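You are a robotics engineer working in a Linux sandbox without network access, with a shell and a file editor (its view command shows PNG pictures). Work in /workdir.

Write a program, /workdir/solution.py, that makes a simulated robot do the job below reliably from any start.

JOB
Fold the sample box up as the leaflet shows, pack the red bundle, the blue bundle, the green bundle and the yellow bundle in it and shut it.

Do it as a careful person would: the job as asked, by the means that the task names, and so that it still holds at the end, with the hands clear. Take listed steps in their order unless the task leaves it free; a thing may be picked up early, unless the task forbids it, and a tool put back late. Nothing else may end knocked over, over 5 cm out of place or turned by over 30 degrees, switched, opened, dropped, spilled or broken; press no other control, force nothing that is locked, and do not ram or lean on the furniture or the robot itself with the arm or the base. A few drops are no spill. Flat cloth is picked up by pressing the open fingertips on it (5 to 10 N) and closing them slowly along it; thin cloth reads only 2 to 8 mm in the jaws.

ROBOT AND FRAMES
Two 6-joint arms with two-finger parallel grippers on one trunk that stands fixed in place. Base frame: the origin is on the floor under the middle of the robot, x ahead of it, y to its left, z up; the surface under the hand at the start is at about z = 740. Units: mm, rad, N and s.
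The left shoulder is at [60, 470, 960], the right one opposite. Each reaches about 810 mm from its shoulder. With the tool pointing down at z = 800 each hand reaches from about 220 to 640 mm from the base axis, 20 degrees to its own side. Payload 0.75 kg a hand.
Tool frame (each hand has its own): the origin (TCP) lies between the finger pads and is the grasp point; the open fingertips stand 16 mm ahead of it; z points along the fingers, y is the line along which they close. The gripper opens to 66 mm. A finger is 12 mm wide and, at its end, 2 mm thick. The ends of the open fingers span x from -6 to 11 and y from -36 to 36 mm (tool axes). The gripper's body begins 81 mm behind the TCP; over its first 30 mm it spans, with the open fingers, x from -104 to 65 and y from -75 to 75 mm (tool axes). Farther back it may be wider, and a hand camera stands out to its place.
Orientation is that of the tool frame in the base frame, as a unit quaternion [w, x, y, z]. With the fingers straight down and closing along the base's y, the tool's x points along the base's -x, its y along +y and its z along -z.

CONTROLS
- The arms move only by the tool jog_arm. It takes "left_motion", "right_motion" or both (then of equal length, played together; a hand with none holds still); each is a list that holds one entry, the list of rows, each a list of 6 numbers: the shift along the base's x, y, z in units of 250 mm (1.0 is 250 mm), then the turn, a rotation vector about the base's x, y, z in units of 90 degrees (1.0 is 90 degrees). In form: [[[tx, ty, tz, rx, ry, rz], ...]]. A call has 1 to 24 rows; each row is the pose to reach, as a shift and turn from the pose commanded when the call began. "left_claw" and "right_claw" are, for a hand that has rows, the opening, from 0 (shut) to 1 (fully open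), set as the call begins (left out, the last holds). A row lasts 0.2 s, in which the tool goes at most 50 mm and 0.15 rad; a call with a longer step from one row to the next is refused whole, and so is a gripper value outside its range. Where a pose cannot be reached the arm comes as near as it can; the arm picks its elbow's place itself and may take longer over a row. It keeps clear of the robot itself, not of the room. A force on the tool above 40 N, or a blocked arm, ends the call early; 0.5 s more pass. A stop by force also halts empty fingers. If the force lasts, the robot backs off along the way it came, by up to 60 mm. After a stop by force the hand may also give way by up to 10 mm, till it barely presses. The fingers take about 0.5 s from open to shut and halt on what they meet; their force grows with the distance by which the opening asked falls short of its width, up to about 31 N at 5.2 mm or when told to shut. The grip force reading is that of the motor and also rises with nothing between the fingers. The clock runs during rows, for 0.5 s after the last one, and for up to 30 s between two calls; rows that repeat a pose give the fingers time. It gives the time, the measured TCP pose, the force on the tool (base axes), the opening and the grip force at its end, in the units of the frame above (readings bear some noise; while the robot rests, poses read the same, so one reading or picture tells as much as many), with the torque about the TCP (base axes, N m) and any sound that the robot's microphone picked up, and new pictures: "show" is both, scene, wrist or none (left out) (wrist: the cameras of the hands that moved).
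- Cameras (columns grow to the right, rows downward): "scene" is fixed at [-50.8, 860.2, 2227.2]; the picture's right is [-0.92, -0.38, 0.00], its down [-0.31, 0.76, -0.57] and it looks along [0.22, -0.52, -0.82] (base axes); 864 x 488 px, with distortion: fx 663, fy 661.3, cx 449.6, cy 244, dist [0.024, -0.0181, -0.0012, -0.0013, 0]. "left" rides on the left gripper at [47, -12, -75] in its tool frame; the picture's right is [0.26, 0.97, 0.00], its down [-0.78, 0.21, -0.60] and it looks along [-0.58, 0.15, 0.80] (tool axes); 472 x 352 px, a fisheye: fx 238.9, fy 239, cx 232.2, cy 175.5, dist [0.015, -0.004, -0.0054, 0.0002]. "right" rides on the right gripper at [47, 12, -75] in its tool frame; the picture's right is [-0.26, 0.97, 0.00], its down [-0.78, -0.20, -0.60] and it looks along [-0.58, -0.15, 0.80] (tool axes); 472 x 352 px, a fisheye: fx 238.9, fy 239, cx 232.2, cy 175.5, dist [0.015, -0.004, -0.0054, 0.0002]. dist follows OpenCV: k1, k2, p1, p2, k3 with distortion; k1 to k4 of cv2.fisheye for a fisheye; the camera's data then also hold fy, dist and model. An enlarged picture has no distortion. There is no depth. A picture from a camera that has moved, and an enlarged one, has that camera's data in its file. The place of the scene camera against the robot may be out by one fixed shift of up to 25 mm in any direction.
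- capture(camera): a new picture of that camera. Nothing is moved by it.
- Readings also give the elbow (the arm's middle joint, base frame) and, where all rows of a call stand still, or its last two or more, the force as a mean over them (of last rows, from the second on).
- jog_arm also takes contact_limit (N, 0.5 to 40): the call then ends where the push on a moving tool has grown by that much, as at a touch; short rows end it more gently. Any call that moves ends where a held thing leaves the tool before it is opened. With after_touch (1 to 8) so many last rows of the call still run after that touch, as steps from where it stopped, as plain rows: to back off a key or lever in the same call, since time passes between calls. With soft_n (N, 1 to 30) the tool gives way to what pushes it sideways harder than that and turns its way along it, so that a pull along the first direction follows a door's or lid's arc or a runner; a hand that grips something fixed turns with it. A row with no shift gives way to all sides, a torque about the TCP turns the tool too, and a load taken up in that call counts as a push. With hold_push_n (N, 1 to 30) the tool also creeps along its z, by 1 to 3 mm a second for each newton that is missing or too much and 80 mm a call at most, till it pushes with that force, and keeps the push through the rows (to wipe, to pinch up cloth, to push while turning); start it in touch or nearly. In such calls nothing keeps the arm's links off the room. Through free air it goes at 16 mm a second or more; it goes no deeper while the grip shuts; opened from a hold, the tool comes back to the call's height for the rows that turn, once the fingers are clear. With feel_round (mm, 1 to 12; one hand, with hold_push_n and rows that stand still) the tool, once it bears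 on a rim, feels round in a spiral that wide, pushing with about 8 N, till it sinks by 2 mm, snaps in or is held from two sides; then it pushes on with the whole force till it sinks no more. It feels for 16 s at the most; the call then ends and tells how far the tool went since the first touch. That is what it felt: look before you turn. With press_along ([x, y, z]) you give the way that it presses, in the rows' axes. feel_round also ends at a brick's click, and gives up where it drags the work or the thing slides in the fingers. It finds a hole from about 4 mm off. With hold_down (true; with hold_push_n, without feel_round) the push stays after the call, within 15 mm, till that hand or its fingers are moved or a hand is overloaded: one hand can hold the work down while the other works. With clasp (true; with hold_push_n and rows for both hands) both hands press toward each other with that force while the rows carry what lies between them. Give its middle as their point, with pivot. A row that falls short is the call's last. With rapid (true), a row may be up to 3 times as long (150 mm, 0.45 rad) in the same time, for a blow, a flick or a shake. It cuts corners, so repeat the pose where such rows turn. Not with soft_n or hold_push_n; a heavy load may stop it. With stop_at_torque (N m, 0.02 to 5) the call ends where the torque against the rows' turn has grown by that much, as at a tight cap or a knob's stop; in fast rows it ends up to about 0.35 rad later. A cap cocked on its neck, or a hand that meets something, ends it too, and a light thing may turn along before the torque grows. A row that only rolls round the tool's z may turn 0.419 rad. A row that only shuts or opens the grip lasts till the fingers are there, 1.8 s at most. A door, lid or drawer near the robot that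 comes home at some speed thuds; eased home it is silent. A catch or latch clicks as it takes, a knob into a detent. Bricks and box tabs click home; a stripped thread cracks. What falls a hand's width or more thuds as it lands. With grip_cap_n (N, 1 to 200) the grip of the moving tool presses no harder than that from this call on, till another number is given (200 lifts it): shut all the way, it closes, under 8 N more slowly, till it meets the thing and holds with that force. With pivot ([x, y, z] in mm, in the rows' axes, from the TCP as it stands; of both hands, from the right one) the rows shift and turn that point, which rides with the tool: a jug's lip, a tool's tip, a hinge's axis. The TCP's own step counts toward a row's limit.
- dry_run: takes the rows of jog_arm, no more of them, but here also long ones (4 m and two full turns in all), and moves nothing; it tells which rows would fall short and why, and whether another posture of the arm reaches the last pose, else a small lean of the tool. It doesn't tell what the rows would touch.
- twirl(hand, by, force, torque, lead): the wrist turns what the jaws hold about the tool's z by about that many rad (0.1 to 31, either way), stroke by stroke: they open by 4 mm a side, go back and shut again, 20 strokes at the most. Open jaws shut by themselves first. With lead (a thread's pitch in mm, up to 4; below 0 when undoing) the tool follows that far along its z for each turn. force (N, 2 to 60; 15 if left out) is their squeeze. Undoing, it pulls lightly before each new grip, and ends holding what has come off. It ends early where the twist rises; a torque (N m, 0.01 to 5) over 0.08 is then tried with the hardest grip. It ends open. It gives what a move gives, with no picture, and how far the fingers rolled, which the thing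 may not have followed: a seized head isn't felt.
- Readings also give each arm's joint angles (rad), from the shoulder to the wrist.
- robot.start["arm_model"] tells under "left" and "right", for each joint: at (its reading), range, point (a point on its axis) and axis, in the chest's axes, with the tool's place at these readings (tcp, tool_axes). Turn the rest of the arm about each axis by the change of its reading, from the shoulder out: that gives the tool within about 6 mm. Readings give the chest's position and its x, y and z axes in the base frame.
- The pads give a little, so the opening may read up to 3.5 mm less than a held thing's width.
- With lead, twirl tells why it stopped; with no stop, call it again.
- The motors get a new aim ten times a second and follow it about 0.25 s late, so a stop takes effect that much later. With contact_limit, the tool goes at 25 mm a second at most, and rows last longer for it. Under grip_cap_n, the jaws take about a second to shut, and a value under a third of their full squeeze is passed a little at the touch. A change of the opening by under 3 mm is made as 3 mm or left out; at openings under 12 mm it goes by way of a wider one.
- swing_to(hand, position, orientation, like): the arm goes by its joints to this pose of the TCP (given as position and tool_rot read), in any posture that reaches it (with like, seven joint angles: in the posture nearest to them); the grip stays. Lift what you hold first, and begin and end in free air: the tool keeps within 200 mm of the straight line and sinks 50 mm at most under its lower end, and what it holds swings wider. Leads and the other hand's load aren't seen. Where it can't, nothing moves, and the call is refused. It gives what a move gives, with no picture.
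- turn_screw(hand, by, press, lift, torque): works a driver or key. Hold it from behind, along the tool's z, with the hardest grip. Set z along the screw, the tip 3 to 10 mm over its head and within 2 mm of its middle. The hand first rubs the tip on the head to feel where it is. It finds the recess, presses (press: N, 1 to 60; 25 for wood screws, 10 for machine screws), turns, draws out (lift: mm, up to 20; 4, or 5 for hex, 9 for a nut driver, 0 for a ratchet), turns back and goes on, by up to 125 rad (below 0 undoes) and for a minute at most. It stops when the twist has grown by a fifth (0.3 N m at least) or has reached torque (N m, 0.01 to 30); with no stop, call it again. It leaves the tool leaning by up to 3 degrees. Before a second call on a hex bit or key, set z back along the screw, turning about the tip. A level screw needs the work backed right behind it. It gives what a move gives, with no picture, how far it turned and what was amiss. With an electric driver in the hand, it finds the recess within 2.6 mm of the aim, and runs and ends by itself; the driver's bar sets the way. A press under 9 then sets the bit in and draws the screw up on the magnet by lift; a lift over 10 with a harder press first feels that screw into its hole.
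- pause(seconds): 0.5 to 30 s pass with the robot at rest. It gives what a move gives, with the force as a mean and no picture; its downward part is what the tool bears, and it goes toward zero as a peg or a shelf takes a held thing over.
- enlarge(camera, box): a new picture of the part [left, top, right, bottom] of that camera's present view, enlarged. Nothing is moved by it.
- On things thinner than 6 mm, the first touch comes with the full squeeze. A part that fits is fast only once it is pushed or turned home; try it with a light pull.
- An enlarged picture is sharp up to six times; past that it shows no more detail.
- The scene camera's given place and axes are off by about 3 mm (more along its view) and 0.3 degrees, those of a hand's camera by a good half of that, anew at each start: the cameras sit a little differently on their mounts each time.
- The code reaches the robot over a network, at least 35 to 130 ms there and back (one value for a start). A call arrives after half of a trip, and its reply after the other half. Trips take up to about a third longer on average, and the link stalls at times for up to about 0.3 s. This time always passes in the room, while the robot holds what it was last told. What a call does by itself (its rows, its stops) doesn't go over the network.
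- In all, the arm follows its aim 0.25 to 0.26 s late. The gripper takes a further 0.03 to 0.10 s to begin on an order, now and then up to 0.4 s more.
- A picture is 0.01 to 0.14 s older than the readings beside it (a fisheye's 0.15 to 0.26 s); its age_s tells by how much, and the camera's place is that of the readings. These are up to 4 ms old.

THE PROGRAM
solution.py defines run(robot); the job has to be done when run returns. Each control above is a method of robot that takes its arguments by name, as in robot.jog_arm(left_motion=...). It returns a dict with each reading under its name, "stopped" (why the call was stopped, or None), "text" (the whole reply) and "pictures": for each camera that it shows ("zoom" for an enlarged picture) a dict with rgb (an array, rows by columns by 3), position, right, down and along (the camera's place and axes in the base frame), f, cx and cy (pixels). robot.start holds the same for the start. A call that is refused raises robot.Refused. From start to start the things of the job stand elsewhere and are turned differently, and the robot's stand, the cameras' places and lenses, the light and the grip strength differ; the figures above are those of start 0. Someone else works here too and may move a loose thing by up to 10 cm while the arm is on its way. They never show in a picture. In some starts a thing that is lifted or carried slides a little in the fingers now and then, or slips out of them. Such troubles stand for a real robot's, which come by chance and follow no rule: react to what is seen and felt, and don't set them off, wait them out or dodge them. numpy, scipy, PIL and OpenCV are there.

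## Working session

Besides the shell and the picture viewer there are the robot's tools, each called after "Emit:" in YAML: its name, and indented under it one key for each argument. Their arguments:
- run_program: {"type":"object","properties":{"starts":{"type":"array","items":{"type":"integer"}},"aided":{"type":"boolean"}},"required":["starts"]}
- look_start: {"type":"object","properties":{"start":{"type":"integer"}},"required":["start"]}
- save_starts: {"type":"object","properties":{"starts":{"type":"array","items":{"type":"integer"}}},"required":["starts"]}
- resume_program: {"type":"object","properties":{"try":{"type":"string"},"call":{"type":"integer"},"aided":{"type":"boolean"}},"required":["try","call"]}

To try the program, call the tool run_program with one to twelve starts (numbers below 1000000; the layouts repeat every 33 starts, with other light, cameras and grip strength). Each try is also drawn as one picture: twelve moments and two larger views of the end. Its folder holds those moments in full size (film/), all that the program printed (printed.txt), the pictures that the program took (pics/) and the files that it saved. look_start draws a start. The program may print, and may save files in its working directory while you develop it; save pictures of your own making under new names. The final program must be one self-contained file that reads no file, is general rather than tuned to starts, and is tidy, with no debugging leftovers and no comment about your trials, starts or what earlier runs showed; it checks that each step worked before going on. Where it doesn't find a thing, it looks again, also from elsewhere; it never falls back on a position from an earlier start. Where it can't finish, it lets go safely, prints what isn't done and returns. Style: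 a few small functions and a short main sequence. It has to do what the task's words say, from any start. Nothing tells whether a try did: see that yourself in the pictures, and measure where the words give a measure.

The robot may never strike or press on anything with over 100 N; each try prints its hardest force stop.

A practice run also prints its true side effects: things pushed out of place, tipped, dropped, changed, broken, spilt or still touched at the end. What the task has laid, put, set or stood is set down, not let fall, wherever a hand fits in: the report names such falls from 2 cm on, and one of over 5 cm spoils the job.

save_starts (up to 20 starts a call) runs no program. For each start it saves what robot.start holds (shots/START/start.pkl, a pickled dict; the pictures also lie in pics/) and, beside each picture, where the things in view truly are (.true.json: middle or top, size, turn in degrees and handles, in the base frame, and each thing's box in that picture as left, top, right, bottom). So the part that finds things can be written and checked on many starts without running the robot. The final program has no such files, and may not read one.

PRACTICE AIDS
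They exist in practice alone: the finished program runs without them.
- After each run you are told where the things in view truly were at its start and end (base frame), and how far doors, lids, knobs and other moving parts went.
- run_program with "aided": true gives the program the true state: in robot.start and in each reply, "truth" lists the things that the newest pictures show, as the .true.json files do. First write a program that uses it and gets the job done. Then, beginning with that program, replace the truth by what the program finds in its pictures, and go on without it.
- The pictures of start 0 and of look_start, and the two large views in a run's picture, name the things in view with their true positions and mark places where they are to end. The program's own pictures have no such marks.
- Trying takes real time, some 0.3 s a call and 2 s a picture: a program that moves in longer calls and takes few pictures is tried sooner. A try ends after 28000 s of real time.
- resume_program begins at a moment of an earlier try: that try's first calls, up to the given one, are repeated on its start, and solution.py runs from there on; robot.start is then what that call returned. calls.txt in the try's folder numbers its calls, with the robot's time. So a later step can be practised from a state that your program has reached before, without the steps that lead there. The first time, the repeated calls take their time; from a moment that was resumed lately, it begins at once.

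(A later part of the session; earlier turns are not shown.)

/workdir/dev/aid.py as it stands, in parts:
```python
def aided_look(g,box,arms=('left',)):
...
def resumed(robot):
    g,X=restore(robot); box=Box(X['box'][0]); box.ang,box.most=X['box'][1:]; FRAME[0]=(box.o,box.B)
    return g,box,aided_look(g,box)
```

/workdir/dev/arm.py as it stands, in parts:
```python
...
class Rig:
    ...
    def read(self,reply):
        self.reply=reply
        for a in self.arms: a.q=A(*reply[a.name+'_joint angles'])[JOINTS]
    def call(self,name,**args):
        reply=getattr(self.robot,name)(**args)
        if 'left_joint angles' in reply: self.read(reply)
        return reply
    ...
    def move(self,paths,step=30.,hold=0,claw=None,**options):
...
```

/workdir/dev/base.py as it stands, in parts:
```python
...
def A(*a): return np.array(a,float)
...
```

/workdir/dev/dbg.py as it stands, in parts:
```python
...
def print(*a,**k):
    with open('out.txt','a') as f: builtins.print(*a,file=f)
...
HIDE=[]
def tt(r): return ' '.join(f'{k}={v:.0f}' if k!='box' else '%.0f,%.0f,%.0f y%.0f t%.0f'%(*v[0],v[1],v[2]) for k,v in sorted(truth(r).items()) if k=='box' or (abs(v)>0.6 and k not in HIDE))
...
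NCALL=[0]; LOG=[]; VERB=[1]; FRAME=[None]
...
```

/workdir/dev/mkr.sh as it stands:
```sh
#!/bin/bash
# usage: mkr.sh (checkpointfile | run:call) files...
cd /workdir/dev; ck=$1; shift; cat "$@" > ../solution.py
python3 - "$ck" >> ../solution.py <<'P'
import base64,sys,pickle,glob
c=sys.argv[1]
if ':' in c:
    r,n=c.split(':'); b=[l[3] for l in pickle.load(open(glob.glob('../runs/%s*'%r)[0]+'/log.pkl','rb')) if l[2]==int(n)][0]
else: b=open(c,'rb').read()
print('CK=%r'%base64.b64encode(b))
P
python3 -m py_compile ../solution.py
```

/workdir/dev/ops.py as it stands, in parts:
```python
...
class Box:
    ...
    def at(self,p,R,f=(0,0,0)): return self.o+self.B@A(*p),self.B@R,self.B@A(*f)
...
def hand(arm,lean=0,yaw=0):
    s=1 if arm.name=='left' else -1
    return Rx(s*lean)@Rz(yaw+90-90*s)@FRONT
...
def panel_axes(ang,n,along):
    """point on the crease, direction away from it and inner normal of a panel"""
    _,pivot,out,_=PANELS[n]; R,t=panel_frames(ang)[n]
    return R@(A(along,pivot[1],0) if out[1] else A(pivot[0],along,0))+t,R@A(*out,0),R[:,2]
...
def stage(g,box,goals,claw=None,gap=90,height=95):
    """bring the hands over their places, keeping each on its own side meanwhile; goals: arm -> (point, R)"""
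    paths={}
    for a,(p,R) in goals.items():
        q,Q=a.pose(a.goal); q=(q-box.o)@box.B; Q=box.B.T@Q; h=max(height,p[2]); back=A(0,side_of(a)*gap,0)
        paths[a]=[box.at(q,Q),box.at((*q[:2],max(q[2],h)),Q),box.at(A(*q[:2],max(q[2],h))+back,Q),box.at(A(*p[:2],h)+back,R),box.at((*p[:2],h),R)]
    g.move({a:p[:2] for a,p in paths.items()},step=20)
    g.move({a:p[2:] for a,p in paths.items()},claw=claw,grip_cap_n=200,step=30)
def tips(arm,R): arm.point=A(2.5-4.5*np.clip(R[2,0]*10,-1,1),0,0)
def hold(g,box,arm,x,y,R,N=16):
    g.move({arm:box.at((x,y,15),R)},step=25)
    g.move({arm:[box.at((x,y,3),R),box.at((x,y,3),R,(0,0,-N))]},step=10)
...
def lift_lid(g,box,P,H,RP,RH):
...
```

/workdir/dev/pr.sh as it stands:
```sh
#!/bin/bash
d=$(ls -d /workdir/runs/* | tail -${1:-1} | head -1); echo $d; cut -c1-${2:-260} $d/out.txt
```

```bash
cd /workdir/dev; cat ops.py
```

```text
FRONT=np.array([[0,-1,0],[-1,0,0],[0,0,-1.]]).T
class Box:
    def __init__(self,xyyaw):
        self.place(xyyaw); self.ang={n:0. for n in HINGES}; self.most=dict(self.ang)
    def place(self,v): self.v=A(*v); self.o,self.B=A(v[0],v[1],TABLE),Rv(UP*v[2])
    def at(self,p,R,f=(0,0,0)): return self.o+self.B@A(*p),self.B@R,self.B@A(*f)
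    def hinge(self,n,along):
        """pivot point, outward direction, inward normal and axis of a crease"""
        parent,pivot,out,_=PANELS[n]; R,t=panel_frames(self.ang)[parent]; u=A(*out,0)
        c=A(along,pivot[1],0) if out[1] else A(pivot[0],along,0)
        return R@c+t,R@u,R[:,2],R@np.cross(u,UP)
def hand(arm,lean=0,yaw=0):
    s=1 if arm.name=='left' else -1
    return Rx(s*lean)@Rz(yaw+90-90*s)@FRONT
def finger(arm,R,toward,width):
    """control the lower tip corner of the finger that lies in the given direction"""
    arm.point=A(2.5-4.5*np.clip(R[2,0]*10,-1,1),np.sign(R[:,1]@toward)*width/2,0)
REACH={'S':49.3,'W':41,'L':40.7}
def seq(*ps): return {a:[p[a] for p in ps] for a in ps[0]}
def drag(g,box,spots,goal,N=6):
    """spots: arm -> (x, y) on a flat part"""
    for a in spots: a.point=A(2.5,0,0)
    def poses(b,z,push=0,pull=None): 
        out={a:b.at((*spots[a],z),hand(a,10),(0,0,-push)) for a in spots}
        return {a:(p,R,f+(pull[a] if pull else 0)) for a,(p,R,f) in out.items()}
    g.move(seq(poses(box,70),poses(box,12)),claw={a:0 for a in spots},grip_cap_n=200)
    g.move(seq(poses(box,3),poses(box,3,N)),step=10)
    end=Box(goal); way={a:poses(end,3)[a][0]-poses(box,3)[a][0] for a in spots}; pull={a:0.6*N*w/max(np.linalg.norm(w),2) for a,w in way.items()}
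    g.move(seq(poses(box,3,N,pull),poses(end,3,N,pull)),step=12)
    g.move(seq(poses(end,3,N),poses(end,3),poses(end,70)),step=20)
    box.place(goal)
def ratchet(g,box,jobs,roll,look):
    """jobs: arm -> (panel, along, R, r)"""
    spot={}; press={a:13. for a in jobs}
    def poses(z,tilt,load=0,pull=0):
        out={}
        for a,(n,along,R,r) in jobs.items():
            c,u,_,h=box.hinge(n,along); p=spot.get(a,c-u*11); p=A(p[0],p[1],z)
            out[a]=box.at(p,Rv(h*(np.radians(tilt)-3.5/(r+14)))@R,-load*press[a]*UP-pull*u)
        return out
    def jaws(more): return {a:j[3]+more for a,j in jobs.items()}
    def pivot(w):
        for a,(n,along,R,r) in jobs.items():
            finger(a,R,-box.hinge(n,along)[1],w[a]); spot[a]=(a.pose(a.goal)[0]-box.o)@box.B
    def widths(more): return {a:g.reply[a.name+'_gripper_width']+more for a in jobs}
    def show(tag): return str(tag)+' '+' '.join('%s w%.0f F%.0f a%s'%(j[0],widths(0)[a],g.reply[a.name+'_contact_force'][2],ang(g,j[0])) for a,j in jobs.items())+' | '
    pivot(jaws(16.7)); spot.clear()
    g.move(poses(70,0),claw=jaws(16.7),grip_cap_n=200,step=20); look()
    g.move(seq(poses(20,0),poses(8,0),poses(2.5,0),poses(2.5,0,1)),step=15)
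    pivot(jaws(9))
    g.move(poses(2.5,0,1),claw=jaws(-14),grip_cap_n=13,hold=4); log=show('shut')
    for tilts in((1,1),(2,3),(5,8),(12,16,20),(24,28),(roll,)):
        for a in jobs: press[a]=np.clip(press[a]+0.6*(24.5-g.reply[a.name+'_contact_force'][2]),12,28)
        if tilts[0]>20: pivot(widths(3))
        g.move(seq(*[poses(2.5,t,1,min(t,3)) for t in tilts]))
        if tilts[0]>10: log+=show(tilts[-1])
    g.call('pause',seconds=3)
    g.move(poses(2.5,roll/2,.6))
    g.move(seq(poses(4,roll/2),poses(14,roll/2)),claw=widths(12))
    g.move(poses(70,0),step=15); look(); print(log+show('rest'))
    for j in jobs.values(): box.most[j[0]]=roll+2
def panel_axes(ang,n,along):
    """point on the crease, direction away from it and inner normal of a panel"""
    _,pivot,out,_=PANELS[n]; R,t=panel_frames(ang)[n]
    return R@(A(along,pivot[1],0) if out[1] else A(pivot[0],along,0))+t,R@A(*out,0),R[:,2]
def edge_contact(ang,n,along,r,depth=13):
    """where a fingertip's inner face stands that pushes a panel by its edge, and the push for unit torque"""
    c,d,w=panel_axes(ang,n,along)
    if w[2]<0.11: return c+(r-depth)*d-1.5*w,w/(r-depth)
    e=c+r*d-1.5*w; u=unit(d*[1,1,0]); depth=min(depth,e[2]-4)
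    push=unit(-u+UP*min(0.3,w[2]))
    return e-depth*UP-0.114*depth*u,push/(r*max(push@w,0.6))
def side_of(arm): return -1 if arm.name=='left' else 1
def stage(g,box,goals,claw=None,gap=90,height=95):
    """bring the hands over their places, keeping each on its own side meanwhile; goals: arm -> (point, R)"""
    paths={}
    for a,(p,R) in goals.items():
        q,Q=a.pose(a.goal); q=(q-box.o)@box.B; Q=box.B.T@Q; h=max(height,p[2]); back=A(0,side_of(a)*gap,0)
        paths[a]=[box.at(q,Q),box.at((*q[:2],max(q[2],h)),Q),box.at(A(*q[:2],max(q[2],h))+back,Q),box.at(A(*p[:2],h)+back,R),box.at((*p[:2],h),R)]
    g.move({a:p[:2] for a,p in paths.items()},step=20)
    g.move({a:p[2:] for a,p in paths.items()},claw=claw,grip_cap_n=200,step=30)
def tips(arm,R): arm.point=A(2.5-4.5*np.clip(R[2,0]*10,-1,1),0,0)
def hold(g,box,arm,x,y,R,N=16):
    g.move({arm:box.at((x,y,15),R)},step=25)
    g.move({arm:[box.at((x,y,3),R),box.at((x,y,3),R,(0,0,-N))]},step=10)
def rise(g,*arms,z=90):
    paths={}
    for a in arms:
        p,R=a.pose(a.goal); paths[a]=[(p,R),(A(p[0],p[1],max(p[2],TABLE+z)),R)]
    g.move(paths,step=20)
def fold(g,box,arm,contact,R,start,top,torque,stride=16,wait=4,most=2.2):
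    """push a panel round its crease; contact(angle) gives the finger's place and the push for unit torque"""
    angles=np.arange(start-4,top+25,1.); places=np.array([contact(a)[0] for a in angles])
    p,f=contact(start); back=-8*unit(f*[1,1,0])
    g.move({arm:[box.at(A(*(p+back)[:2],p[2]+60),R),box.at(p+back,R)]},step=15)
    now=start; tau=torque; log=''
    for i in range(22):
        aim=min(now+stride,top); p,f=contact(aim)
        g.move({arm:box.at(p,R,f*tau*min(1,(aim-start)/(0.7*start+10)))},step=8)
        here=(arm.pose()[0]-box.o)@box.B; now=max(start,angles[np.linalg.norm(places-here,axis=1).argmin()])
        log+='%d:%d t%d; '%(aim,now,tau)
        if now>top-2.5 or tau>=most*torque: break
        if i: tau=np.clip(tau+0.25*((p-here)@unit(f))/np.linalg.norm(f),0.4*torque,(most if aim==top else 1.3)*torque)
    g.call('pause',seconds=wait); print(log,tt(g.reply))
    g.move({arm:[box.at(contact(a)[0],R,contact(a)[1]*tau*l) for a,l in zip(np.linspace(now,now*0.45,8),np.linspace(1,-1,8).clip(0))]},step=12)
    return now
def fold_edge(g,box,P,H,n,along,r,RP,RH,spot,top,torque=200):
    contact=lambda a:edge_contact({**box.ang,n:a},n,along,r)
    finger(P,RP,A(*PANELS[n][2],0),40); tips(H,RH); start=box.ang[n]
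    stage(g,box,{P:(contact(start)[0],RP),H:(A(*spot,0),RH)},claw={P:40,H:50})
    hold(g,box,H,*spot,RH)
    fold(g,box,P,contact,RP,start,top,torque); rise(g,P,z=100); rise(g,H,z=100)
def fold_ear(g,box,P,H,n,RP,RH,spot,top=150,torque=80):
    s=np.sign(PANELS[n][1][0]); start=box.ang[n]
    def contact(a,tau=0,back=0):
        c,d,w=panel_axes({**box.ang,n:a},n,s*110); p=c+42*d-(1.5+4.5*abs(w[1])+back)*w; p[2]=max(p[2],15)
        return box.at(p,RP,w*tau/42)
    def use(toward): finger(P,RP,A(toward,0,0),62); P.point[0]=2.5
    use(s); tips(H,RH); first=contact(start,0,9)
    stage(g,box,{P:((first[0]-box.o)@box.B,RP),H:(A(*spot,0),RH)},claw={P:62,H:50})
    hold(g,box,H,*spot,RH)
    g.move({P:first},step=15)
    g.move({P:[contact(a,torque) for a in np.linspace(start,50,6)]},step=6  )
    g.move({P:[contact(a,torque) for a in np.linspace(50,92,5)]},step=6); g.call('pause',seconds=1.5  )
    g.move({P:[contact(75),contact(55),contact(35,0,5)]},step=12); print(tt(g.reply))
    p=contact(35,0,5)[0]; p=(p-box.o)@box.B; p[1]=np.sign(p[1])*156; g.move({P:box.at(p,RP)},step=12)
    use(-s); p[0]=s*64
    g.move({P:[box.at(p,RP),contact(50,0,6),contact(65,torque*.3),contact(80,torque*.5),contact(95,torque*.6)]},step=10  )
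    g.move({P:[contact(a,torque*.7) for a in np.linspace(105,top,5)]},step=6); g.call('pause',seconds=3  )
    g.move({P:[contact(a) for a in np.linspace(top-10,75,5)]},step=10)
    p=(P.pose(P.goal)[0]-box.o)@box.B; e=np.sign(p[1]); g.move({P:box.at((p[0],p[1],62),RP)},step=20); use(s)
    g.move({P:[box.at((s*112,e*45,62),RP),box.at((s*108,e*45,36),RP),box.at((s*95.5,e*45,36),RP,(-2*s,0,0)),box.at((s*95.5,e*45,36),RP,(-2*s,0,0))]},step=12); print(tt(g.reply))
    g.move({P:box.at((s*110,e*45,36),RP)},step=8)
    rise(g,P,z=100); rise(g,H,z=100)
def lift_front(g,box,P,H,RP,RH,spot):
    def shape(a): return {'FW':np.interp(a,(17,45,135),(0,5,86)),'WT':np.interp(a,(17,45),(0,9)),'IW':np.interp(a,(17,45),(17,31))}
    contact=lambda a:edge_contact(shape(a),'IW',-25,46.8)
    finger(P,RP,A(0,-1,0),56); tips(H,RH)
    stage(g,box,{P:(contact(17)[0],RP),H:(A(*spot,0),RH)},claw={P:56,H:30})
    hold(g,box,H,*spot,RH)
    p,f=contact(17); g.move({P:box.at(p-A(0,8,0),RP)},step=15); g.move({P:box.at(p,RP,A(0,4,0))},step=5); print(tt(g.reply))
    for part in(np.arange(17,90,8),np.arange(95,136,8)):
        g.move({P:[box.at(contact(a)[0],RP,contact(a)[1]*np.interp(a,(17,130),(130,100))) for a in part]},step=8); VERB[0] or print(part[-1],tt(g.reply))
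    g.call('pause',seconds=3)
    g.move({P:[box.at(contact(a)[0],RP) for a in np.arange(125,60,-12)]},step=12)
    rise(g,P,z=110)
def roll_front(g,box,P,RP):
    def contact(fw,wt,iw,r,tau,tilt=0,more=(0,0,0)):
        c,d,w=panel_axes({'FW':fw,'WT':wt,'IW':iw},'IW',-25); return box.at(c+r*d-2.5*w,Rx(tilt)@RP,w*tau/(r+6)+more)
    finger(P,RP,A(0,1,0),62)
    fw,wt,iw=[box.ang[n] for n in('FW','WT','IW')]
    p,R,_=contact(fw,wt,iw,18,0,30); out=box.B@A(0,-1,0)
    g.move({P:[(p+out*45+UP*55,R),(p+out*30,R)]},claw={P:62},step=15)
    for part in([(fw,wt,iw,18,0,30),(70,8,26,18,60,30),(86,10,30,18,90,25)],[(88,25,38,17,180,20),(88,40,44,16,200,15)],[(88,55,46,15,220,8),(88,70,46,15,220)],[(89,85,46,15,220)],[(89,85,46,28,200),(89,85,50,39,200)]):
        g.move({P:[contact(*c) for c in part]},step=6,hold=3); VERB[0] or print(part[-1],tt(g.reply))
    for iw,w in((52,50),(55,38),(60,28),(70,20),(80,14),(90,0)):
        finger(P,RP,A(0,1,0),max(w,9))
        g.move({P:contact(90,88,iw,37,200*(w>30),0,-UP*4)},claw={P:w},step=8,hold=2)
    g.call('pause',seconds=2); print(g.reply['left_grasp_force'],tt(g.reply))
    g.move({P:P.pose(P.goal)},claw={P:25},hold=2); print(tt(g.reply))
    rise(g,P,z=110)
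def hold_front(g,box,H,RH,N=14):
    g.move({H:box.at((0,-88,62),RH)},step=20); g.move({H:[box.at((0,-88,52),RH),box.at((0,-88,52),RH,(0,0,-N))]},step=8)
def lift_lid(g,box,P,H,RP,RH):
    def grip(a,up=0):
        c,d,w=panel_axes({**box.ang,'BW':a,'FL':box.ang['FL']-0.3*a},'FL',0); return box.at(c+22*d+UP*up,Rx(0.55*a)@RP,(0,0,2.*(a>0)))
    P.point=A(2.5,0,0); tips(H,RH)
    stage(g,box,{P:((grip(0)[0]-box.o)@box.B,RP),H:(A(0,-88,0),RH)},claw={P:30,H:50},gap=0)
    hold_front(g,box,H,RH)
    g.move({P:grip(0)},step=15); g.move({P:grip(0)},claw={P:0},hold=3)
    g.move({P:[grip(a) for a in range(5,46,5)]},step=15); g.call('pause',seconds=1.5); print(tt(g.reply))
    g.move({P:[grip(a) for a in (35,28,20)]},step=15); g.move({P:grip(20)},claw={P:30},hold=2)
    g.move({P:grip(20,45)},step=15); print(tt(g.reply))
def lid_contact(box,a,tau=0,back=0,r=158):
    bw=min(a-box.ang['LD']-5,88); c,d,w=panel_axes({'BW':bw,'LD':a-bw},'LD',0)
    if a<80: p=c+173*d-1.5*w+15*A(0,-0.28,-0.96)+A(0,back,0)
    else: p=c+r*d-(1.5+back)*w
    return p,w*tau/170
```

```bash
cd /workdir/dev; for f in fit0.py cal0.py dbg.py aid.py e11.py e15.py e17.py e18.py e19.py off.py v3.py; do echo "#### $f"; cat $f; done
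```

```text
#### fit0.py
def channels(c):
    if 'hue' not in c:
        L=np.log(cv2.GaussianBlur(c['rgb'].astype(np.float32),(0,0),0.7)+8)
        c['hue']=L[...,0]-L[...,1]; c['lum']=L.mean(2); c['sat']=L[...,1]-L[...,2]
    return c
def sample(im,uv): return cv2.remap(im,uv[...,0].astype(np.float32),uv[...,1].astype(np.float32),cv2.INTER_LINEAR,borderMode=cv2.BORDER_REPLICATE)
def fit_flat(c,p,R,dbg=False):
    channels(c); h,w=c['hue'].shape; p0,R0=p.copy(),R.copy()
    for reach in(30,30,20,14,10,7,5,3,3):
        k,P,W,T,backed,F=outline({},p)
        uv=lens(c,(P-p)@R); m=(uv>3).all(1)&(uv<[w-4,h-4]).all(1)&~backed
        P,W,T,uv=P[m],W[m],T[m],uv[m]
        if len(P)<10: return None
        G=np.stack([(lens(c,(P+e*.1-p)@R)-uv)*10 for e in np.eye(3)],-1)
        t=np.einsum('nij,nj->ni',G,T); n=np.c_[t[:,1],-t[:,0]]/np.linalg.norm(t,axis=1)[:,None]
        n*=np.sign((n*np.einsum('nij,nj->ni',G,W)).sum(1))[:,None]
        s=np.arange(-reach-2,reach+2.1,0.5); Q=uv[:,None]+n[:,None]*s[None,:,None]
        H=sample(c['hue'],Q); S=sample(c['sat'],Q)
        g=H[:,:-8]-H[:,8:]; g1=(H[:,3:-5]-H[:,5:-3])
        ok=(H[:,:-8]>0.06)&(H[:,8:]<-0.08)
        sc=np.where(ok,g1,0)*np.exp(-(s[4:-4]/reach)**2); i=sc.argmax(1); r=np.arange(len(i)); good=(sc[r,i]>0.015)&(i>0)&(i<sc.shape[1]-1)
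        i=np.clip(i,1,sc.shape[1]-2); a,b,cc=g1[r,i-1],g1[r,i],g1[r,i+1]
        d=s[4:-4][i]+0.5*np.clip(0.5*(a-cc)/(a-2*b+cc-1e-9),-1,1)
        gn=np.einsum('ni,nij->nj',n,G); J=np.c_[-gn,-np.cross(P-p,gn)][good]; d=d[good]
        if len(d)<10: return None
        prior=np.diag([1/20]*3+[1/0.08]*3)**2; x0=np.r_[p0-p,rv(R0@R.T)]; x=np.zeros(6); sg=max(reach/4,0.5)
        for it in range(5):
            wt=1/(1+((d-J@x)/(sg*(3 if it==0 else 1)))**2)**2/sg**2
            Hs=(J.T*wt)@J+prior; x=np.linalg.solve(Hs,(J.T*wt)@d+prior@x0)
        p=p+x[:3]; R=Rv(x[3:])@R
    e=d-J@x
    return p,R,(np.abs(e)<1).sum(),np.median(np.abs(e)),np.linalg.inv(Hs)
def draw(c,p,R,ang={},S=2):
    im=cv2.resize(c['rgb'],None,fx=S,fy=S,interpolation=cv2.INTER_CUBIC)
    k,P,W,T,b,F=outline(ang,p)
    for (u,v),bb in zip(lens(c,(P-p)@R),b):
        if abs(u)<5000 and abs(v)<5000: cv2.circle(im,(int((u+.5)*S),int((v+.5)*S)),1,(0,0,255) if bb else (255,0,0),-1)
    return im
#### cal0.py
def solve_cal(g,views,box):
    sig=A(*[.012,.012,.015,.025,.025,.06],3,3,3,1.5,1.5,1.5)
    def res(x):
        out=[]; o,B=A(x[24],x[25],TABLE),Rv(UP*x[26])
        for i,a in enumerate(g.arms): a.cal=x[12*i:12*i+12]; out.append(a.cal/sig)
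        for a,pic,q,p,R,W in views:
            c,C=a.camera(pic,q); out.append(W@np.r_[(c-o)@B-p,rv(B.T@C@R.T)])
        return np.concatenate(out)
    x=np.r_[g.arms[0].cal,g.arms[1].cal,box]
    for it in range(2):
        r=res(x); J=np.array([(res(x+e*1e-4)-r)/1e-4 for e in np.eye(27)]).T
        x=x-np.linalg.lstsq(J,r,rcond=None)[0]
    r=res(x); return x[24:],np.sqrt((r[24:].reshape(-1,6)**2).mean(1))
def calibrate(g,box):
    views=[]
    L,R=g.arms
    for i,(x,y,z,yaw,tx,ty) in enumerate([(400,130,920,90,0,0),(330,130,840,60,10,-15),(480,130,830,100,20,10),(420,150,820,80,-15,0),(330,140,830,20,0,10),(460,170,850,130,10,-10),(380,120,800,90,25,0)]):
        g.move({a:(A(x,s*y-40,z),Rx(-s*tx)@Ry(ty)@Rz(-s*yaw)@DOWN) for a,s in((L,1),(R,-1))},hold=1)
        for a in g.arms:
            pic,q=g.snap(a); o,B=A(*box[:2],TABLE),Rv(UP*box[2]); c,C=a.camera(pic,q)
            r=fit_flat(pic,(c-o)@B,B.T@C)
            if r is None or r[2]<60: print('bad view'); continue
            W=np.linalg.cholesky(np.linalg.inv(r[4]+np.diag(A(.4,.4,.4,.002,.002,.002)**2))).T
            views.append((a,pic,q,r[0],r[1],W))
        box,rms=solve_cal(g,views,box)
    print('cal',box[:2],np.degrees(box[2]),rms,[np.r_[a.cal[:6]*1000,a.cal[6:]] for a in g.arms])
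    return box
#### dbg.py
import builtins, pickle, base64, time
np.set_printoptions(precision=1, suppress=True, linewidth=200)
def print(*a,**k):
    with open('out.txt','a') as f: builtins.print(*a,file=f)
SHORT={'right side':'RS','left side':'LS','right front ear':'RF','left front ear':'LF','right back ear':'RB','left back ear':'LB','front wall':'FW','wall top':'WT','inner wall':'IW','back wall':'BW','lid':'LD','right lid wing':'RW','left lid wing':'LW','lid flap':'FL'}
def truth(r):
    T={}
    for t in r.get('truth',[]):
        if t['name']=='sample box': T['box']=(t['centre'],t['yaw'],t['tilt'])
        n=t['name'][11:]
        if n in SHORT: T[SHORT[n]]=t['now']
    return T
HIDE=[]
def tt(r): return ' '.join(f'{k}={v:.0f}' if k!='box' else '%.0f,%.0f,%.0f y%.0f t%.0f'%(*v[0],v[1],v[2]) for k,v in sorted(truth(r).items()) if k=='box' or (abs(v)>0.6 and k not in HIDE))
def true_frame(r):
    c,y,_=truth(r)['box']; ax=[t['axis'] for t in r['truth'] if t['name'] in('sample box front wall',)]
    return A(c[0],c[1],740),Rz(y)
NCALL=[0]; LOG=[]; VERB=[1]; FRAME=[None]
_call=Rig.call
def _c(self,name,**k):
    r=_call(self,name,**k); NCALL[0]+=1
    LOG.append((name,{a:b for a,b in r.items() if a not in('pictures','text')},NCALL[0],pickle.dumps(dict(arms=state(self),n=NCALL[0],extra=getattr(self,'X',{})))))
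    snd=[l for l in r.get('text','').split('\n') if 'sound' in l or 'heard' in l or 'click' in l or 'thud' in l]
    if snd: print('   SOUND',snd)
    if VERB[0] and name=='jog_arm':
        s=''
        for a in self.arms:
            if a.name+'_motion' in k:
                p=a.pose()[0]; e=p-a.pose(a.goal)[0]; F=A(*r[a.name+'_contact_force'])
                if FRAME[0] is not None: o,B=FRAME[0]; p=(p-o)@B; e=e@B; F=F@B
                s+='%s %.1f,%.1f,%.1f e %.1f,%.1f,%.1f F %.0f,%.0f,%.0f w%.0f  '%(a.name[0],*p,*e,*F,r[a.name+'_gripper_width'])
                if a.trim.any(): s+='T %.1f,%.1f,%.1f  '%tuple(a.effort()@(FRAME[0][1] if FRAME[0] else np.eye(3)))
        print(NCALL[0],s,'|',tt(r))
    return r
Rig.call=_c
def state(g): return {a.name:{k:getattr(a,k) for k in vars(a)} for a in g.arms}
def checkpoint(g,tag,**extra):
    pickle.dump(dict(arms=state(g),n=NCALL[0],extra=extra),open(f'ck_{tag}.pkl','wb')); print('CHECKPOINT',tag,'call',NCALL[0])
def restore(robot):
    d=pickle.loads(base64.b64decode(CK)); g=Rig.__new__(Rig); g.robot=robot; g.arms=[]; g.heard=[]
    for n in('left','right'):
        a=Arm.__new__(Arm); vars(a).update(d['arms'][n]); g.arms.append(a)
    if 'left_joint angles' in robot.start: g.read(robot.start)
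    else: g.reply=robot.start
    NCALL[0]=d['n']; g.X=d['extra']
    return g,d['extra']
def save(): pickle.dump(LOG,open('log.pkl','wb'))
def ang(g,n): return truth(g.reply).get(n)

T0=time.time()
def guarded(f):
    def run(robot):
        try: f(robot)
        except (Failed,AssertionError) as e: print('FAILED',repr(e))
        finally: save(); print('wall',round(time.time()-T0),'calls',NCALL[0])
    return run
PARTS=[((-25,25),(-75,75),(-115,-90)),((40,62),(-35,35),(-108,-88)),((-117,-45),(-21,21),(-152,-112)),((-30,30),(-40,40),(-215,-115)),((-12,15),(-45,45),(-90,-45))]
PTS=np.array([[x,y,z] for b in PARTS for x in np.linspace(*b[0],4) for y in np.linspace(*b[1],7) for z in np.linspace(*b[2],4)])
def clearance(g):
    F=[]
    for a in g.arms:
        p,R=a.pose(); F.append((p-R@a.point,R))
    best=1e9
    for (p,R),(q,Q) in(F,F[::-1]):
        X=(PTS@R.T+p-q)@Q
        for b in PARTS:
            b=np.array(b); best=min(best,np.linalg.norm(X-np.clip(X,b[:,0],b[:,1]),axis=1).min())
    return best
_c2=Rig.call
def _c3(self,name,**k):
    r=_c2(self,name,**k)
    if name=='jog_arm':
        c=clearance(self)
        if c<10: print('   CLOSE',NCALL[0],round(c))
    return r
Rig.call=_c3
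#### aid.py
def aided_look(g,box,arms=('left',)):
    def look():
        for n in arms: g.call('capture',camera=n)
        T=truth(g.reply)
        if 'box' in T:
            if 'gauge' not in g.X: g.X['gauge']=box.v[:2]-T['box'][0][:2]
            box.place([*(T['box'][0][:2]+g.X['gauge']),np.radians(T['box'][1])])
        for n in HINGES:
            if n in T: box.ang[n]=T[n]
        FRAME[0]=(box.o,box.B); g.X['box']=(box.v,box.ang,box.most)
    return look
def resumed(robot):
    g,X=restore(robot); box=Box(X['box'][0]); box.ang,box.most=X['box'][1:]; FRAME[0]=(box.o,box.B)
    return g,box,aided_look(g,box)
#### e11.py
@guarded
def run(robot):
    g=Rig(robot); g.X={}; L,R=g.arms; VERB[0]=0
    o,B=true_frame(robot.start)
    g.swing(L,A(350,200,1000),DOWN); g.swing(R,A(350,-200,1000),DOWN)
    box=Box(calibrate(g,A(o[0],o[1],rv(B)[2]))); look=aided_look(g,box)
    g.move({L:(A(400,150,900),Rz(-90)@DOWN),R:(A(400,-200,900),Rz(90)@DOWN)}); look(); print(g.X['gauge'],NCALL[0])
    drag(g,box,{L:(0,-40),R:(0,250)},A(368,86,np.pi)); look(); print(box.v)
    ratchet(g,box,{L:('LS',-65,hand(L),49.3),R:('LW',265,hand(R),41)},42,look,16)
    drag(g,box,{L:(0,-40),R:(0,250)},A(400,86,np.pi)); look(); print(box.v)
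    ratchet(g,box,{L:('RS',-55,hand(L),49.3),R:('RW',245,hand(R),41)},42,look,14)
    print(NCALL[0])
#### e15.py
@guarded
def run(robot):
    g,box,look=resumed(robot); L,R=g.arms; VERB[0]=0; look(); HIDE[:]=['RW','LW','IW','WT']
    fold_edge(g,box,L,R,'LS',0,49.3,hand(L,35),hand(R,35),(35,0),154); look(); print(tt(g.reply),NCALL[0])
    fold_edge(g,box,R,L,'RS',0,49.3,hand(R,35),hand(L,35),(-35,0),157); look(); print(tt(g.reply),NCALL[0])
    for n,x in(('LF',25),('RF',-25)):
        fold_ear(g,box,L,R,n,hand(L,35),hand(R,35),(x,20),148); look(); print('done',tt(g.reply),NCALL[0]); assert box.ang[n]>60
    for n,x in(('LB',25),('RB',-25)):
        fold_ear(g,box,R,L,n,hand(R,35),hand(L,35),(x,-20),148); look(); print('done',tt(g.reply),NCALL[0]); assert box.ang[n]>60
    HIDE[:]=['LB','RB','RW','LW']
    lift_front(g,box,L,R,hand(L,0,90),hand(R,35),(45,25)); look(); print('done',tt(g.reply),NCALL[0])
#### e17.py
@guarded
def run(robot):
    g,box,look=resumed(robot); L,R=g.arms; HIDE[:]=['LB','RB','RW','LW']; VERB[0]=0; look()
    lift_front(g,box,L,R,hand(L,0,90),hand(R,35),(45,30)); look(); print('done',tt(g.reply),NCALL[0]); VERB[0]=1
    roll_front(g,box,L,hand(L,0,90)); look(); print(tt(g.reply),NCALL[0])
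#### e18.py
@guarded
def run(robot):
    g,box,look=resumed(robot); L,R=g.arms; HIDE[:]=['LB','RB','RW','LW']; VERB[0]=1; look()
    RP=hand(L,0); L.point=A(2.5,0,0)
    stage(g,box,{L:(A(0,-86.5,70),RP),R:(A(0,100,95),hand(R,35))},claw={L:60},gap=40)
    def go(z,f,hold=3): g.move({L:box.at((0,-86.5,z),RP,(0,0,-f))},step=8,hold=hold); print({k:v for k,v in g.reply.items() if 'sound' in k or 'micro' in k})
    go(60,0); go(52,5); go(52,12); go(52,18); go(52,22,10); go(52,0); go(70,0); look(); print(tt(g.reply))
#### e19.py
@guarded
def run(robot):
    g,box,look=resumed(robot); L,R=g.arms; HIDE[:]=['LF','RF','FW','IW','WT','LS','RS']; VERB[0]=0; look=aided_look(g,box,('left','right')); look()
    def shift(goal,spots):
        stage(g,box,{a:(A(*spots[a],0),hand(a,25)) for a in spots},gap=0); drag(g,box,spots,goal); look(); print(box.v,NCALL[0])
    shift(A(390,35,np.pi),{L:(0,0),R:(0,270)})
    for n,x in(('LB',25),('RB',-25)):
        fold_ear(g,box,R,L,n,hand(R,35),hand(L,25),(x,-10),148); look(); print('done',tt(g.reply),NCALL[0]); assert box.ang[n]>60
    shift(A(392,160,np.pi),{L:(0,0),R:(0,270)})
    fold_edge(g,box,R,L,'LW',240,41,hand(R,35),hand(L,35),(35,230),150); look(); print(tt(g.reply),NCALL[0])
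    fold_edge(g,box,R,L,'RW',240,41,hand(R,35),hand(L,35),(-35,220),150); look(); print(tt(g.reply),NCALL[0])
    fold_edge(g,box,R,L,'FL',0,40.7,hand(R,0,-90),hand(L,35),(0,175),160); look(); print(tt(g.reply),NCALL[0])
    shift(A(392,15,np.pi),{L:(0,0),R:(0,230)})
    lift_lid(g,box,R,L,hand(R,0,-90),hand(L,35)); look(); print(tt(g.reply),NCALL[0])
#### off.py
import pickle,sys,glob
exec(open('base.py').read()+open('model.py').read()+open('arm.py').read())
np.set_printoptions(precision=2,suppress=True,linewidth=200)
S=pickle.load(open('../shots/0/start.pkl','rb'))
L,R=Arm('left',S),Arm('right',S)
#### v3.py
exec(open('off.py').read()+open('fit0.py').read())
import json
from PIL import Image
def load(f):
    c=json.load(open(f.replace('.png','.json'))); c['rgb']=np.array(Image.open(f).convert('RGB')); return c
def getstate(run,n):
    LOG=pickle.load(open(glob.glob('../runs/%s*'%run)[0]+'/log.pkl','rb')); l=[l for l in LOG if l[2]==n][0]; d=pickle.loads(l[3])
    for a in(L,R): vars(a).update(d['arms'][a.name])
    return l[1],d['extra']
if __name__=='__main__':
  fs=sorted(glob.glob('../runs/026_start13/pics/*left.png'))[-6:]
  for f,n in zip(fs,(25,27,38,49,60,70)):
    r,X=getstate('026',n+1 if n<70 else n); v=X['box'][0]; r,_=getstate('026',n); pic=load(f)
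    o,B=A(v[0],v[1],740),Rv(UP*v[2]); c,C=L.camera(pic,L.q); p0,R0=(c-o)@B,B.T@C
    res=fit_flat(pic,p0,R0)
    print(f[-14:],n,res[0]-p0,np.degrees(rv(res[1]@R0.T)),res[2],np.degrees(np.sqrt(np.diag(res[4])[3:])))
```

```bash
cd /workdir; ls runs/048*/ runs/048*/pics | head -60; cat runs/048*/out.txt | cut -c1-250 | tail -30
```

```text
runs/048_start22/:
calls.txt
film
film.png
log.pkl
out.txt
pics
printed.txt
solution.py

runs/048_start22/pics:
319_left.json
319_left.png
320_left.json
320_left.png
321_right.json
321_right.png
328_left.json
328_left.png
329_right.json
329_right.png
351_left.json
351_left.png
352_right.json
352_right.png
373_left.json
373_left.png
374_right.json
374_right.png
382_left.json
382_left.png
383_right.json
383_right.png
400_left.json
400_left.png
401_right.json
401_right.png
419_left.json
419_left.png
420_right.json
420_right.png
440_left.json
440_left.png
441_right.json
441_right.png
448_left.json
448_left.png
449_right.json
449_right.png
462_left.json
462_left.png
463_right.json
463_right.png
[393.8  37.6   3.1] 274
LB=52 LW=13 RB=-34 393,40,741 y180 t0
LB=86 LW=13 RB=-34 393,40,741 y180 t0
done LB=86 LW=13 RB=-34 392,40,742 y180 t0 295
LB=86 RB=52 RW=14 393,38,741 y180 t0
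LB=86 RB=89 RW=14 393,38,741 y180 t0
done LB=86 RB=89 RW=14 393,38,742 y180 t0 316
[395.8 150.6  -3.1] 324
28:33 t200; 49:49 t200; 65:65 t219; 81:85 t228; 101:122 t204; 138:148 t129;  FL=20 LB=85 LW=148 RB=89 RW=14 395,153,742 y180 t0
FL=20 LB=85 LW=86 RB=89 RW=14 395,152,742 y180 t0 341
30:28 t200; 44:41 t200; 57:54 t233; 70:71 t260; 87:118 t258; 134:143 t128; 150:153 t92;  FL=20 LB=85 LW=86 RB=89 RW=148 401,155,742 y180 t0
FL=20 LB=85 LW=86 RB=89 RW=86 401,154,742 y-180 t0 359
35:32 t200; 48:41 t200; 57:52 t260; 68:74 t260; 90:109 t215; 125:133 t141; 149:152 t113; 160:164 t103;  FL=162 LB=85 LW=86 RB=89 RW=86 401,155,742 y-180 t0
FL=94 LB=85 LW=86 RB=89 RW=86 401,155,742 y-180 t0 379
[398.8  26.6   3.1] 387
FL=68 LD=14 LW=86 RB=88 RW=86 399,28,743 y-180 t1
FL=80 LD=-2 LW=86 RB=88 RW=86 399,28,741 y-180 t0
FL=80 LD=-2 LW=86 RB=88 RW=86 399,28,741 y-180 t0 400
wall 204 calls 400
```

```bash
cd /workdir; ls runs/048*/film; python3 -c "
from PIL import Image
import glob
fs=sorted(glob.glob('runs/048*/film/*'))
for f in fs: print(f, Image.open(f).size)
print(Image.open('runs/048_start22/film.png').size)"; cat runs/048*/printed.txt | tail -30 | cut -c1-300
```

```text
00_427s.png
01_452s.png
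02_476s.png
03_476s.png
04_502s.png
05_530s.png
06_558s.png
07_589s.png
08_621s.png
09_621s.png
10_656s.png
11_663s.png
runs/048_start22/film/00_427s.png (640, 400)
runs/048_start22/film/01_452s.png (640, 400)
runs/048_start22/film/02_476s.png (640, 400)
runs/048_start22/film/03_476s.png (640, 400)
runs/048_start22/film/04_502s.png (640, 400)
runs/048_start22/film/05_530s.png (640, 400)
runs/048_start22/film/06_558s.png (640, 400)
runs/048_start22/film/07_589s.png (640, 400)
runs/048_start22/film/08_621s.png (640, 400)
runs/048_start22/film/09_621s.png (640, 400)
runs/048_start22/film/10_656s.png (640, 400)
runs/048_start22/film/11_663s.png (640, 400)
(1280, 1000)
```

View /workdir/runs/048_start22/film.png

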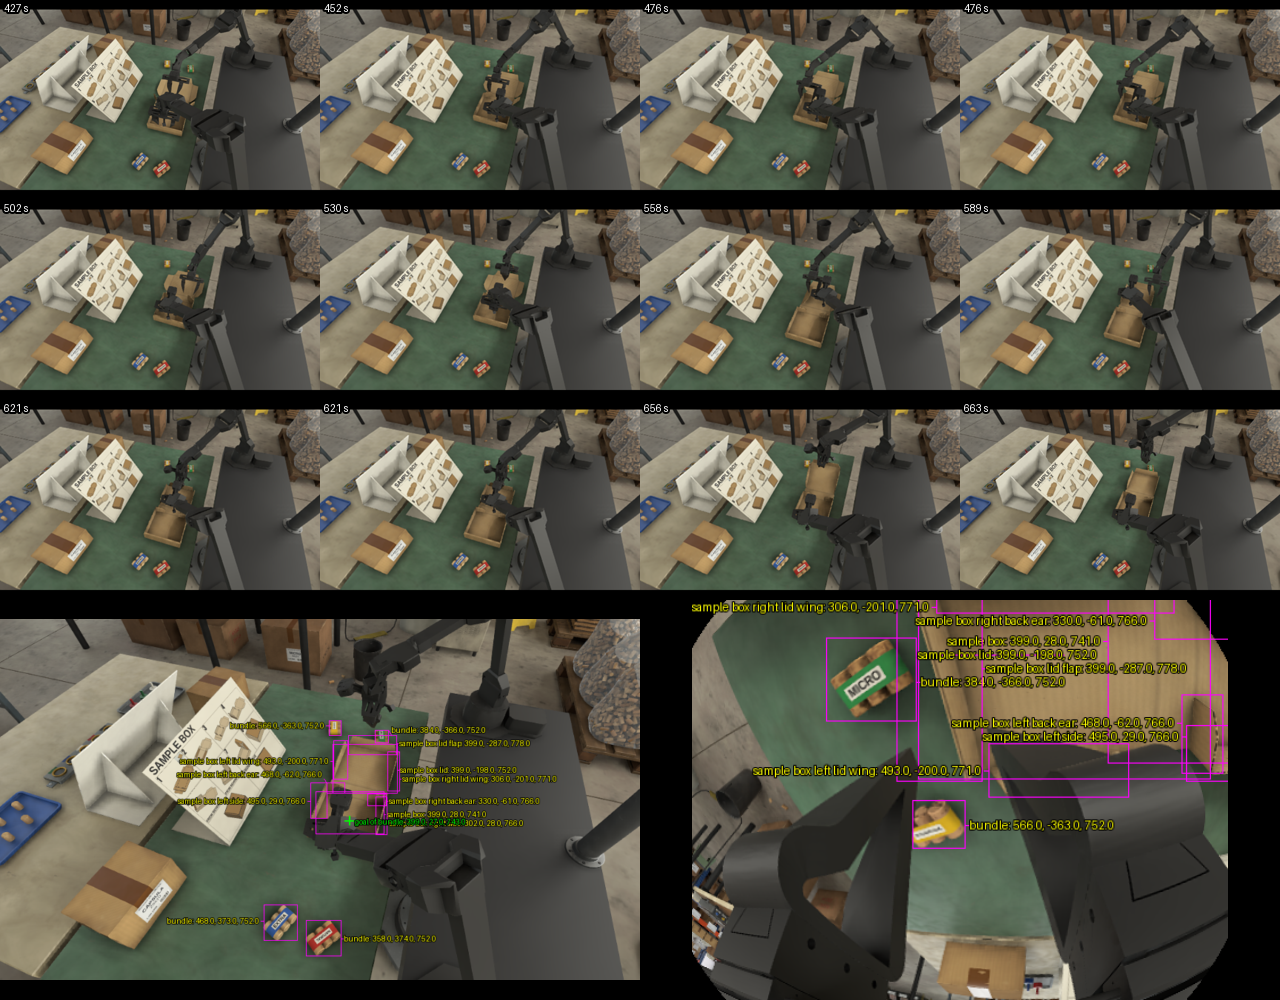

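```bash
cd /workdir/dev; python3 - <<'E'
s=open('ops.py').read()
s=s[:s.index('def hold_front')]
s+='''def lift_lid(g,box,P,H,spot):
    def grip(a,f=0,up=0):
        c,d,w=panel_axes({'BW':min(a,88),'LD':min(a/3,10)+max(a-88,0),'RW':90},'RW',268)
        return box.at(c+(17+up)*d,hand(P,35-0.62*a),f*d)
    RH=hand(H,35); P.point=A(2.5,0,0); tips(H,RH)
    stage(g,box,{P:((grip(0)[0]-box.o)@box.B,hand(P,35)),H:(A(*spot,0),RH)},claw={P:30,H:50},gap=0)
    hold(g,box,H,*spot,RH)
    g.move({P:grip(0)},step=15); g.move({P:grip(0)},claw={P:0},hold=3)
    for part in(range(5,46,5),range(50,91,5)): g.move({P:[grip(a,1.5) for a in part]},step=15)
    g.call('pause',seconds=3); print(tt(g.reply))
    g.move({P:[grip(a) for a in range(80,45,-10)]},step=15); g.move({P:grip(50)},claw={P:30},hold=2)
    g.move({P:grip(50,0,45)},step=15); print(tt(g.reply))
'''
open('ops.py','w').write(s)
E
cat > e20.py <<'E'
@guarded
def run(robot):
    g,box,look=resumed(robot); L,R=g.arms; HIDE[:]=['LF','RF','FW','IW','WT','LS','RS']; VERB[0]=1; look=aided_look(g,box,('left','right','scene')); look()
    lift_lid(g,box,R,L,(-10,-10)); look(); print(tt(g.reply),NCALL[0])
E
./mkr.sh 048:387 base.py model.py fit0.py arm.py dbg.py cal0.py ops.py aid.py e20.py
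```

```text
(no output)
```

Emit:
resume_program:
  try: "048"
  call: 387
  aided: true

```text
refused: try: one of 037_start22, 038_start22, 039_start22, 040_start22, 041_start22, 042_start22, 043_start22, 044_start22, 045_start22, 046_start22, 047_start22, 048_start22
```

```bash
cd /workdir/dev; ./pr.sh
```

```text
/workdir/runs/048_start22
[393.8  37.6   3.1] 274
LB=52 LW=13 RB=-34 393,40,741 y180 t0
LB=86 LW=13 RB=-34 393,40,741 y180 t0
done LB=86 LW=13 RB=-34 392,40,742 y180 t0 295
LB=86 RB=52 RW=14 393,38,741 y180 t0
LB=86 RB=89 RW=14 393,38,741 y180 t0
done LB=86 RB=89 RW=14 393,38,742 y180 t0 316
[395.8 150.6  -3.1] 324
28:33 t200; 49:49 t200; 65:65 t219; 81:85 t228; 101:122 t204; 138:148 t129;  FL=20 LB=85 LW=148 RB=89 RW=14 395,153,742 y180 t0
FL=20 LB=85 LW=86 RB=89 RW=14 395,152,742 y180 t0 341
30:28 t200; 44:41 t200; 57:54 t233; 70:71 t260; 87:118 t258; 134:143 t128; 150:153 t92;  FL=20 LB=85 LW=86 RB=89 RW=148 401,155,742 y180 t0
FL=20 LB=85 LW=86 RB=89 RW=86 401,154,742 y-180 t0 359
35:32 t200; 48:41 t200; 57:52 t260; 68:74 t260; 90:109 t215; 125:133 t141; 149:152 t113; 160:164 t103;  FL=162 LB=85 LW=86 RB=89 RW=86 401,155,742 y-180 t0
FL=94 LB=85 LW=86 RB=89 RW=86 401,155,742 y-180 t0 379
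[398.8  26.6   3.1] 387
FL=68 LD=14 LW=86 RB=88 RW=86 399,28,743 y-180 t1
FL=80 LD=-2 LW=86 RB=88 RW=86 399,28,741 y-180 t0
FL=80 LD=-2 LW=86 RB=88 RW=86 399,28,741 y-180 t0 400
wall 204 calls 400
```

Emit:
resume_program:
  try: "048_start22"
  call: 387
  aided: true

```text
start 22: the program ran to its end; ended at 668 s after 18 calls; force stops 0; side effects: postbox is still touched; picture: runs/049_start22/film.png
truly, at the start (base frame, mm): sample box middle [466.0, 52.0, 741.0], turned -178.0 degrees; bundle middle [358.0, 374.0, 752.0], turned 55.0 degrees; sample box inside top [466.0, 51.0, 743.0], turned -178.0 degrees; bundle middle [468.0, 373.0, 752.0], turned -111.0 degrees; bundle middle [384.0, -366.0, 752.0], turned 105.0 degrees; bundle middle [566.0, -363.0, 752.0], turned 108.0 degrees; sample box right lid wing middle [365.0, -183.0, 741.0], turned to 0.0 degrees (shut 90.0, open 0.0); sample box right back ear middle [350.0, -68.0, 741.0], turned to 0.0 degrees (shut 90.0, open 0.0); sample box right front ear middle [340.0, 165.0, 741.0], turned to -0.0 degrees (shut 90.0, open 0.0); sample box inner wall middle [458.0, 224.0, 741.0], turned to 0.0 degrees (shut 90.0, open 0.0); sample box wall top middle [460.0, 196.0, 741.0], turned to -0.0 degrees (shut 90.0, open 0.0); sample box front wall middle [461.0, 169.0, 741.0], turned to -0.0 degrees (shut 90.0, open 0.0); sample box lid middle [476.0, -175.0, 741.0], turned to 0.0 degrees (shut 90.0, open 0.0); sample box back wall middle [471.0, -64.0, 741.0], turned to -0.0 degrees (shut 90.0, open 0.0); sample box right side middle [345.0, 47.0, 741.0], turned to 0.0 degrees (shut 90.0, open 0.0); sample box lid flap middle [480.0, -281.0, 741.0], turned to 0.0 degrees (shut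 90.0, open 0.0)
truly, at the end (base frame, mm): sample box middle [399.0, 30.0, 741.0], turned 180.0 degrees; bundle middle [358.0, 374.0, 752.0], turned 55.0 degrees; sample box inside top [399.0, 28.0, 743.0], turned 180.0 degrees; bundle middle [468.0, 373.0, 752.0], turned -111.0 degrees; bundle middle [566.0, -363.0, 752.0], turned 108.0 degrees; sample box inner wall middle [400.0, 114.0, 766.0], turned to 88.7 degrees (shut 90.0, open 0.0); sample box front wall middle [400.0, 122.0, 766.0], turned to 89.4 degrees (shut 90.0, open 0.0); sample box wall top middle [400.0, 118.0, 791.0], turned to 90.5 degrees (shut 90.0, open 0.0); sample box left side middle [495.0, 29.0, 766.0], turned to 90.8 degrees (shut 90.0, open 0.0); sample box right side middle [303.0, 30.0, 766.0], turned to 90.6 degrees (shut 90.0, open 0.0); sample box right lid wing middle [305.0, -163.0, 839.0], turned to 85.9 degrees (shut 90.0, open 0.0); sample box left back ear middle [467.0, -60.0, 766.0], turned to 86.8 degrees (shut 90.0, open 0.0); sample box back wall middle [398.0, -82.0, 756.0], turned to 36.8 degrees (shut 90.0, open 0.0); sample box right back ear middle [330.0, -59.0, 766.0], turned to 88.8 degrees (shut 90.0, open 0.0); sample box lid middle [398.0, -172.0, 821.0], turned to -1.1 degrees (shut 90.0, open 0.0); sample box lid flap middle [398.0, -234.0, 890.0], turned to 76.3 degrees (shut 90.0, open 0.0)
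truly, parts that move: sample box right lid wing turns from 90 (shut) to 0 (open) degrees: 0 at the start, 0 to 148.4 on the way, 85.9 at the end; sample box right back ear turns from 90 (shut) to 0 (open) degrees: 0 at the start, -33.6 to 155.4 on the way, 88.8 at the end; sample box right front ear turns from 90 (shut) to 0 (open) degrees: -0 at the start, -0 to -0 on the way, -0 at the end; sample box inner wall turns from 90 (shut) to 0 (open) degrees: 0 at the start, 0 to 88.7 on the way, 88.7 at the end; sample box wall top turns from 90 (shut) to 0 (open) degrees: -0 at the start, -0 to 90.5 on the way, 90.5 at the end; sample box front wall turns from 90 (shut) to 0 (open) degrees: -0 at the start, -0 to 89.4 on the way, 89.4 at the end; sample box lid turns from 90 (shut) to 0 (open) degrees: 0 at the start, -16.9 to 9.8 on the way, -1.1 at the end; sample box back wall turns from 90 (shut) to 0 (open) degrees: -0 at the start, -0.1 to 90.7 on the way, 36.8 at the end
```

```bash
cd /workdir/dev; ./pr.sh
```

```text
/workdir/runs/049_start22
391 l 6.7,8.0,90.5 e -0.1,0.9,-4.5 F 1,0,-7 w0  r 5.3,244.6,94.7 e -1.5,2.9,-0.3 F -0,-0,-6 w0   | FL=94 LW=86 RB=88 RW=86 398,29,742 y180 t0
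392 l -10.4,-10.2,93.9 e -0.4,-0.2,-1.2 F -11,9,-4 w50  r 93.0,268.8,95.8 e 0.9,0.8,0.8 F -6,-4,-4 w30   | FL=94 LB=85 RB=88 RW=86 398,29,742 y180 t0
393 l -8.9,-11.5,14.0 e 1.1,-1.5,-1.0 F 8,-7,5 w50   | FL=94 LB=85 RB=88 RW=86 398,29,742 y180 t0
394 l -10.7,-10.7,2.5 e -0.7,-0.7,-0.5 F 8,-5,25 w50   | FL=94 LB=85 RB=88 RW=86 398,29,741 y180 t0
395 r 93.0,270.2,18.4 e 0.9,2.2,-0.1 F 4,2,5 w30   | FL=94 LB=85 RB=88 RW=86 398,29,741 y180 t0
396 r 92.7,269.8,17.4 e 0.6,1.8,-1.1 F 1,4,7 w2   | FL=94 LB=85 RB=88 RW=91 398,29,741 y-180 t0
397 r 92.3,196.7,145.2 e 0.2,11.3,-5.1 F 11,16,-1 w2   | BW=60 FL=79 LB=88 LD=-17 RW=90 398,29,741 y-180 t0
398 r 90.5,61.2,178.4 e -1.6,6.7,5.5 F 10,24,5 w2   | BW=91 FL=75 LB=92 LD=-3 RW=91 399,30,741 y180 t0
BW=91 FL=75 LB=92 LD=-3 RW=91 399,30,741 y180 t0
400 r 93.7,169.0,159.8 e 1.6,-3.1,2.0 F -6,-11,-2 w2   | BW=46 FL=76 LB=87 LD=10 RW=88 399,30,741 y180 t0
401 r 93.2,172.3,158.9 e 1.1,0.2,1.1 F -4,-7,-2 w30   | BW=37 FL=76 LB=87 RB=89 RW=86 399,30,741 y180 t0
402 r 91.4,134.4,180.8 e -0.7,1.3,0.4 F 5,9,-2 w30   | BW=37 LB=87 LD=-1 RB=89 RW=86 399,30,741 y180 t0
BW=37 LB=87 LD=-1 RB=89 RW=86 399,30,741 y180 t0
BW=37 LB=87 LD=-1 RB=89 RW=86 399,30,741 y180 t0 405
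wall 206 calls 405
```

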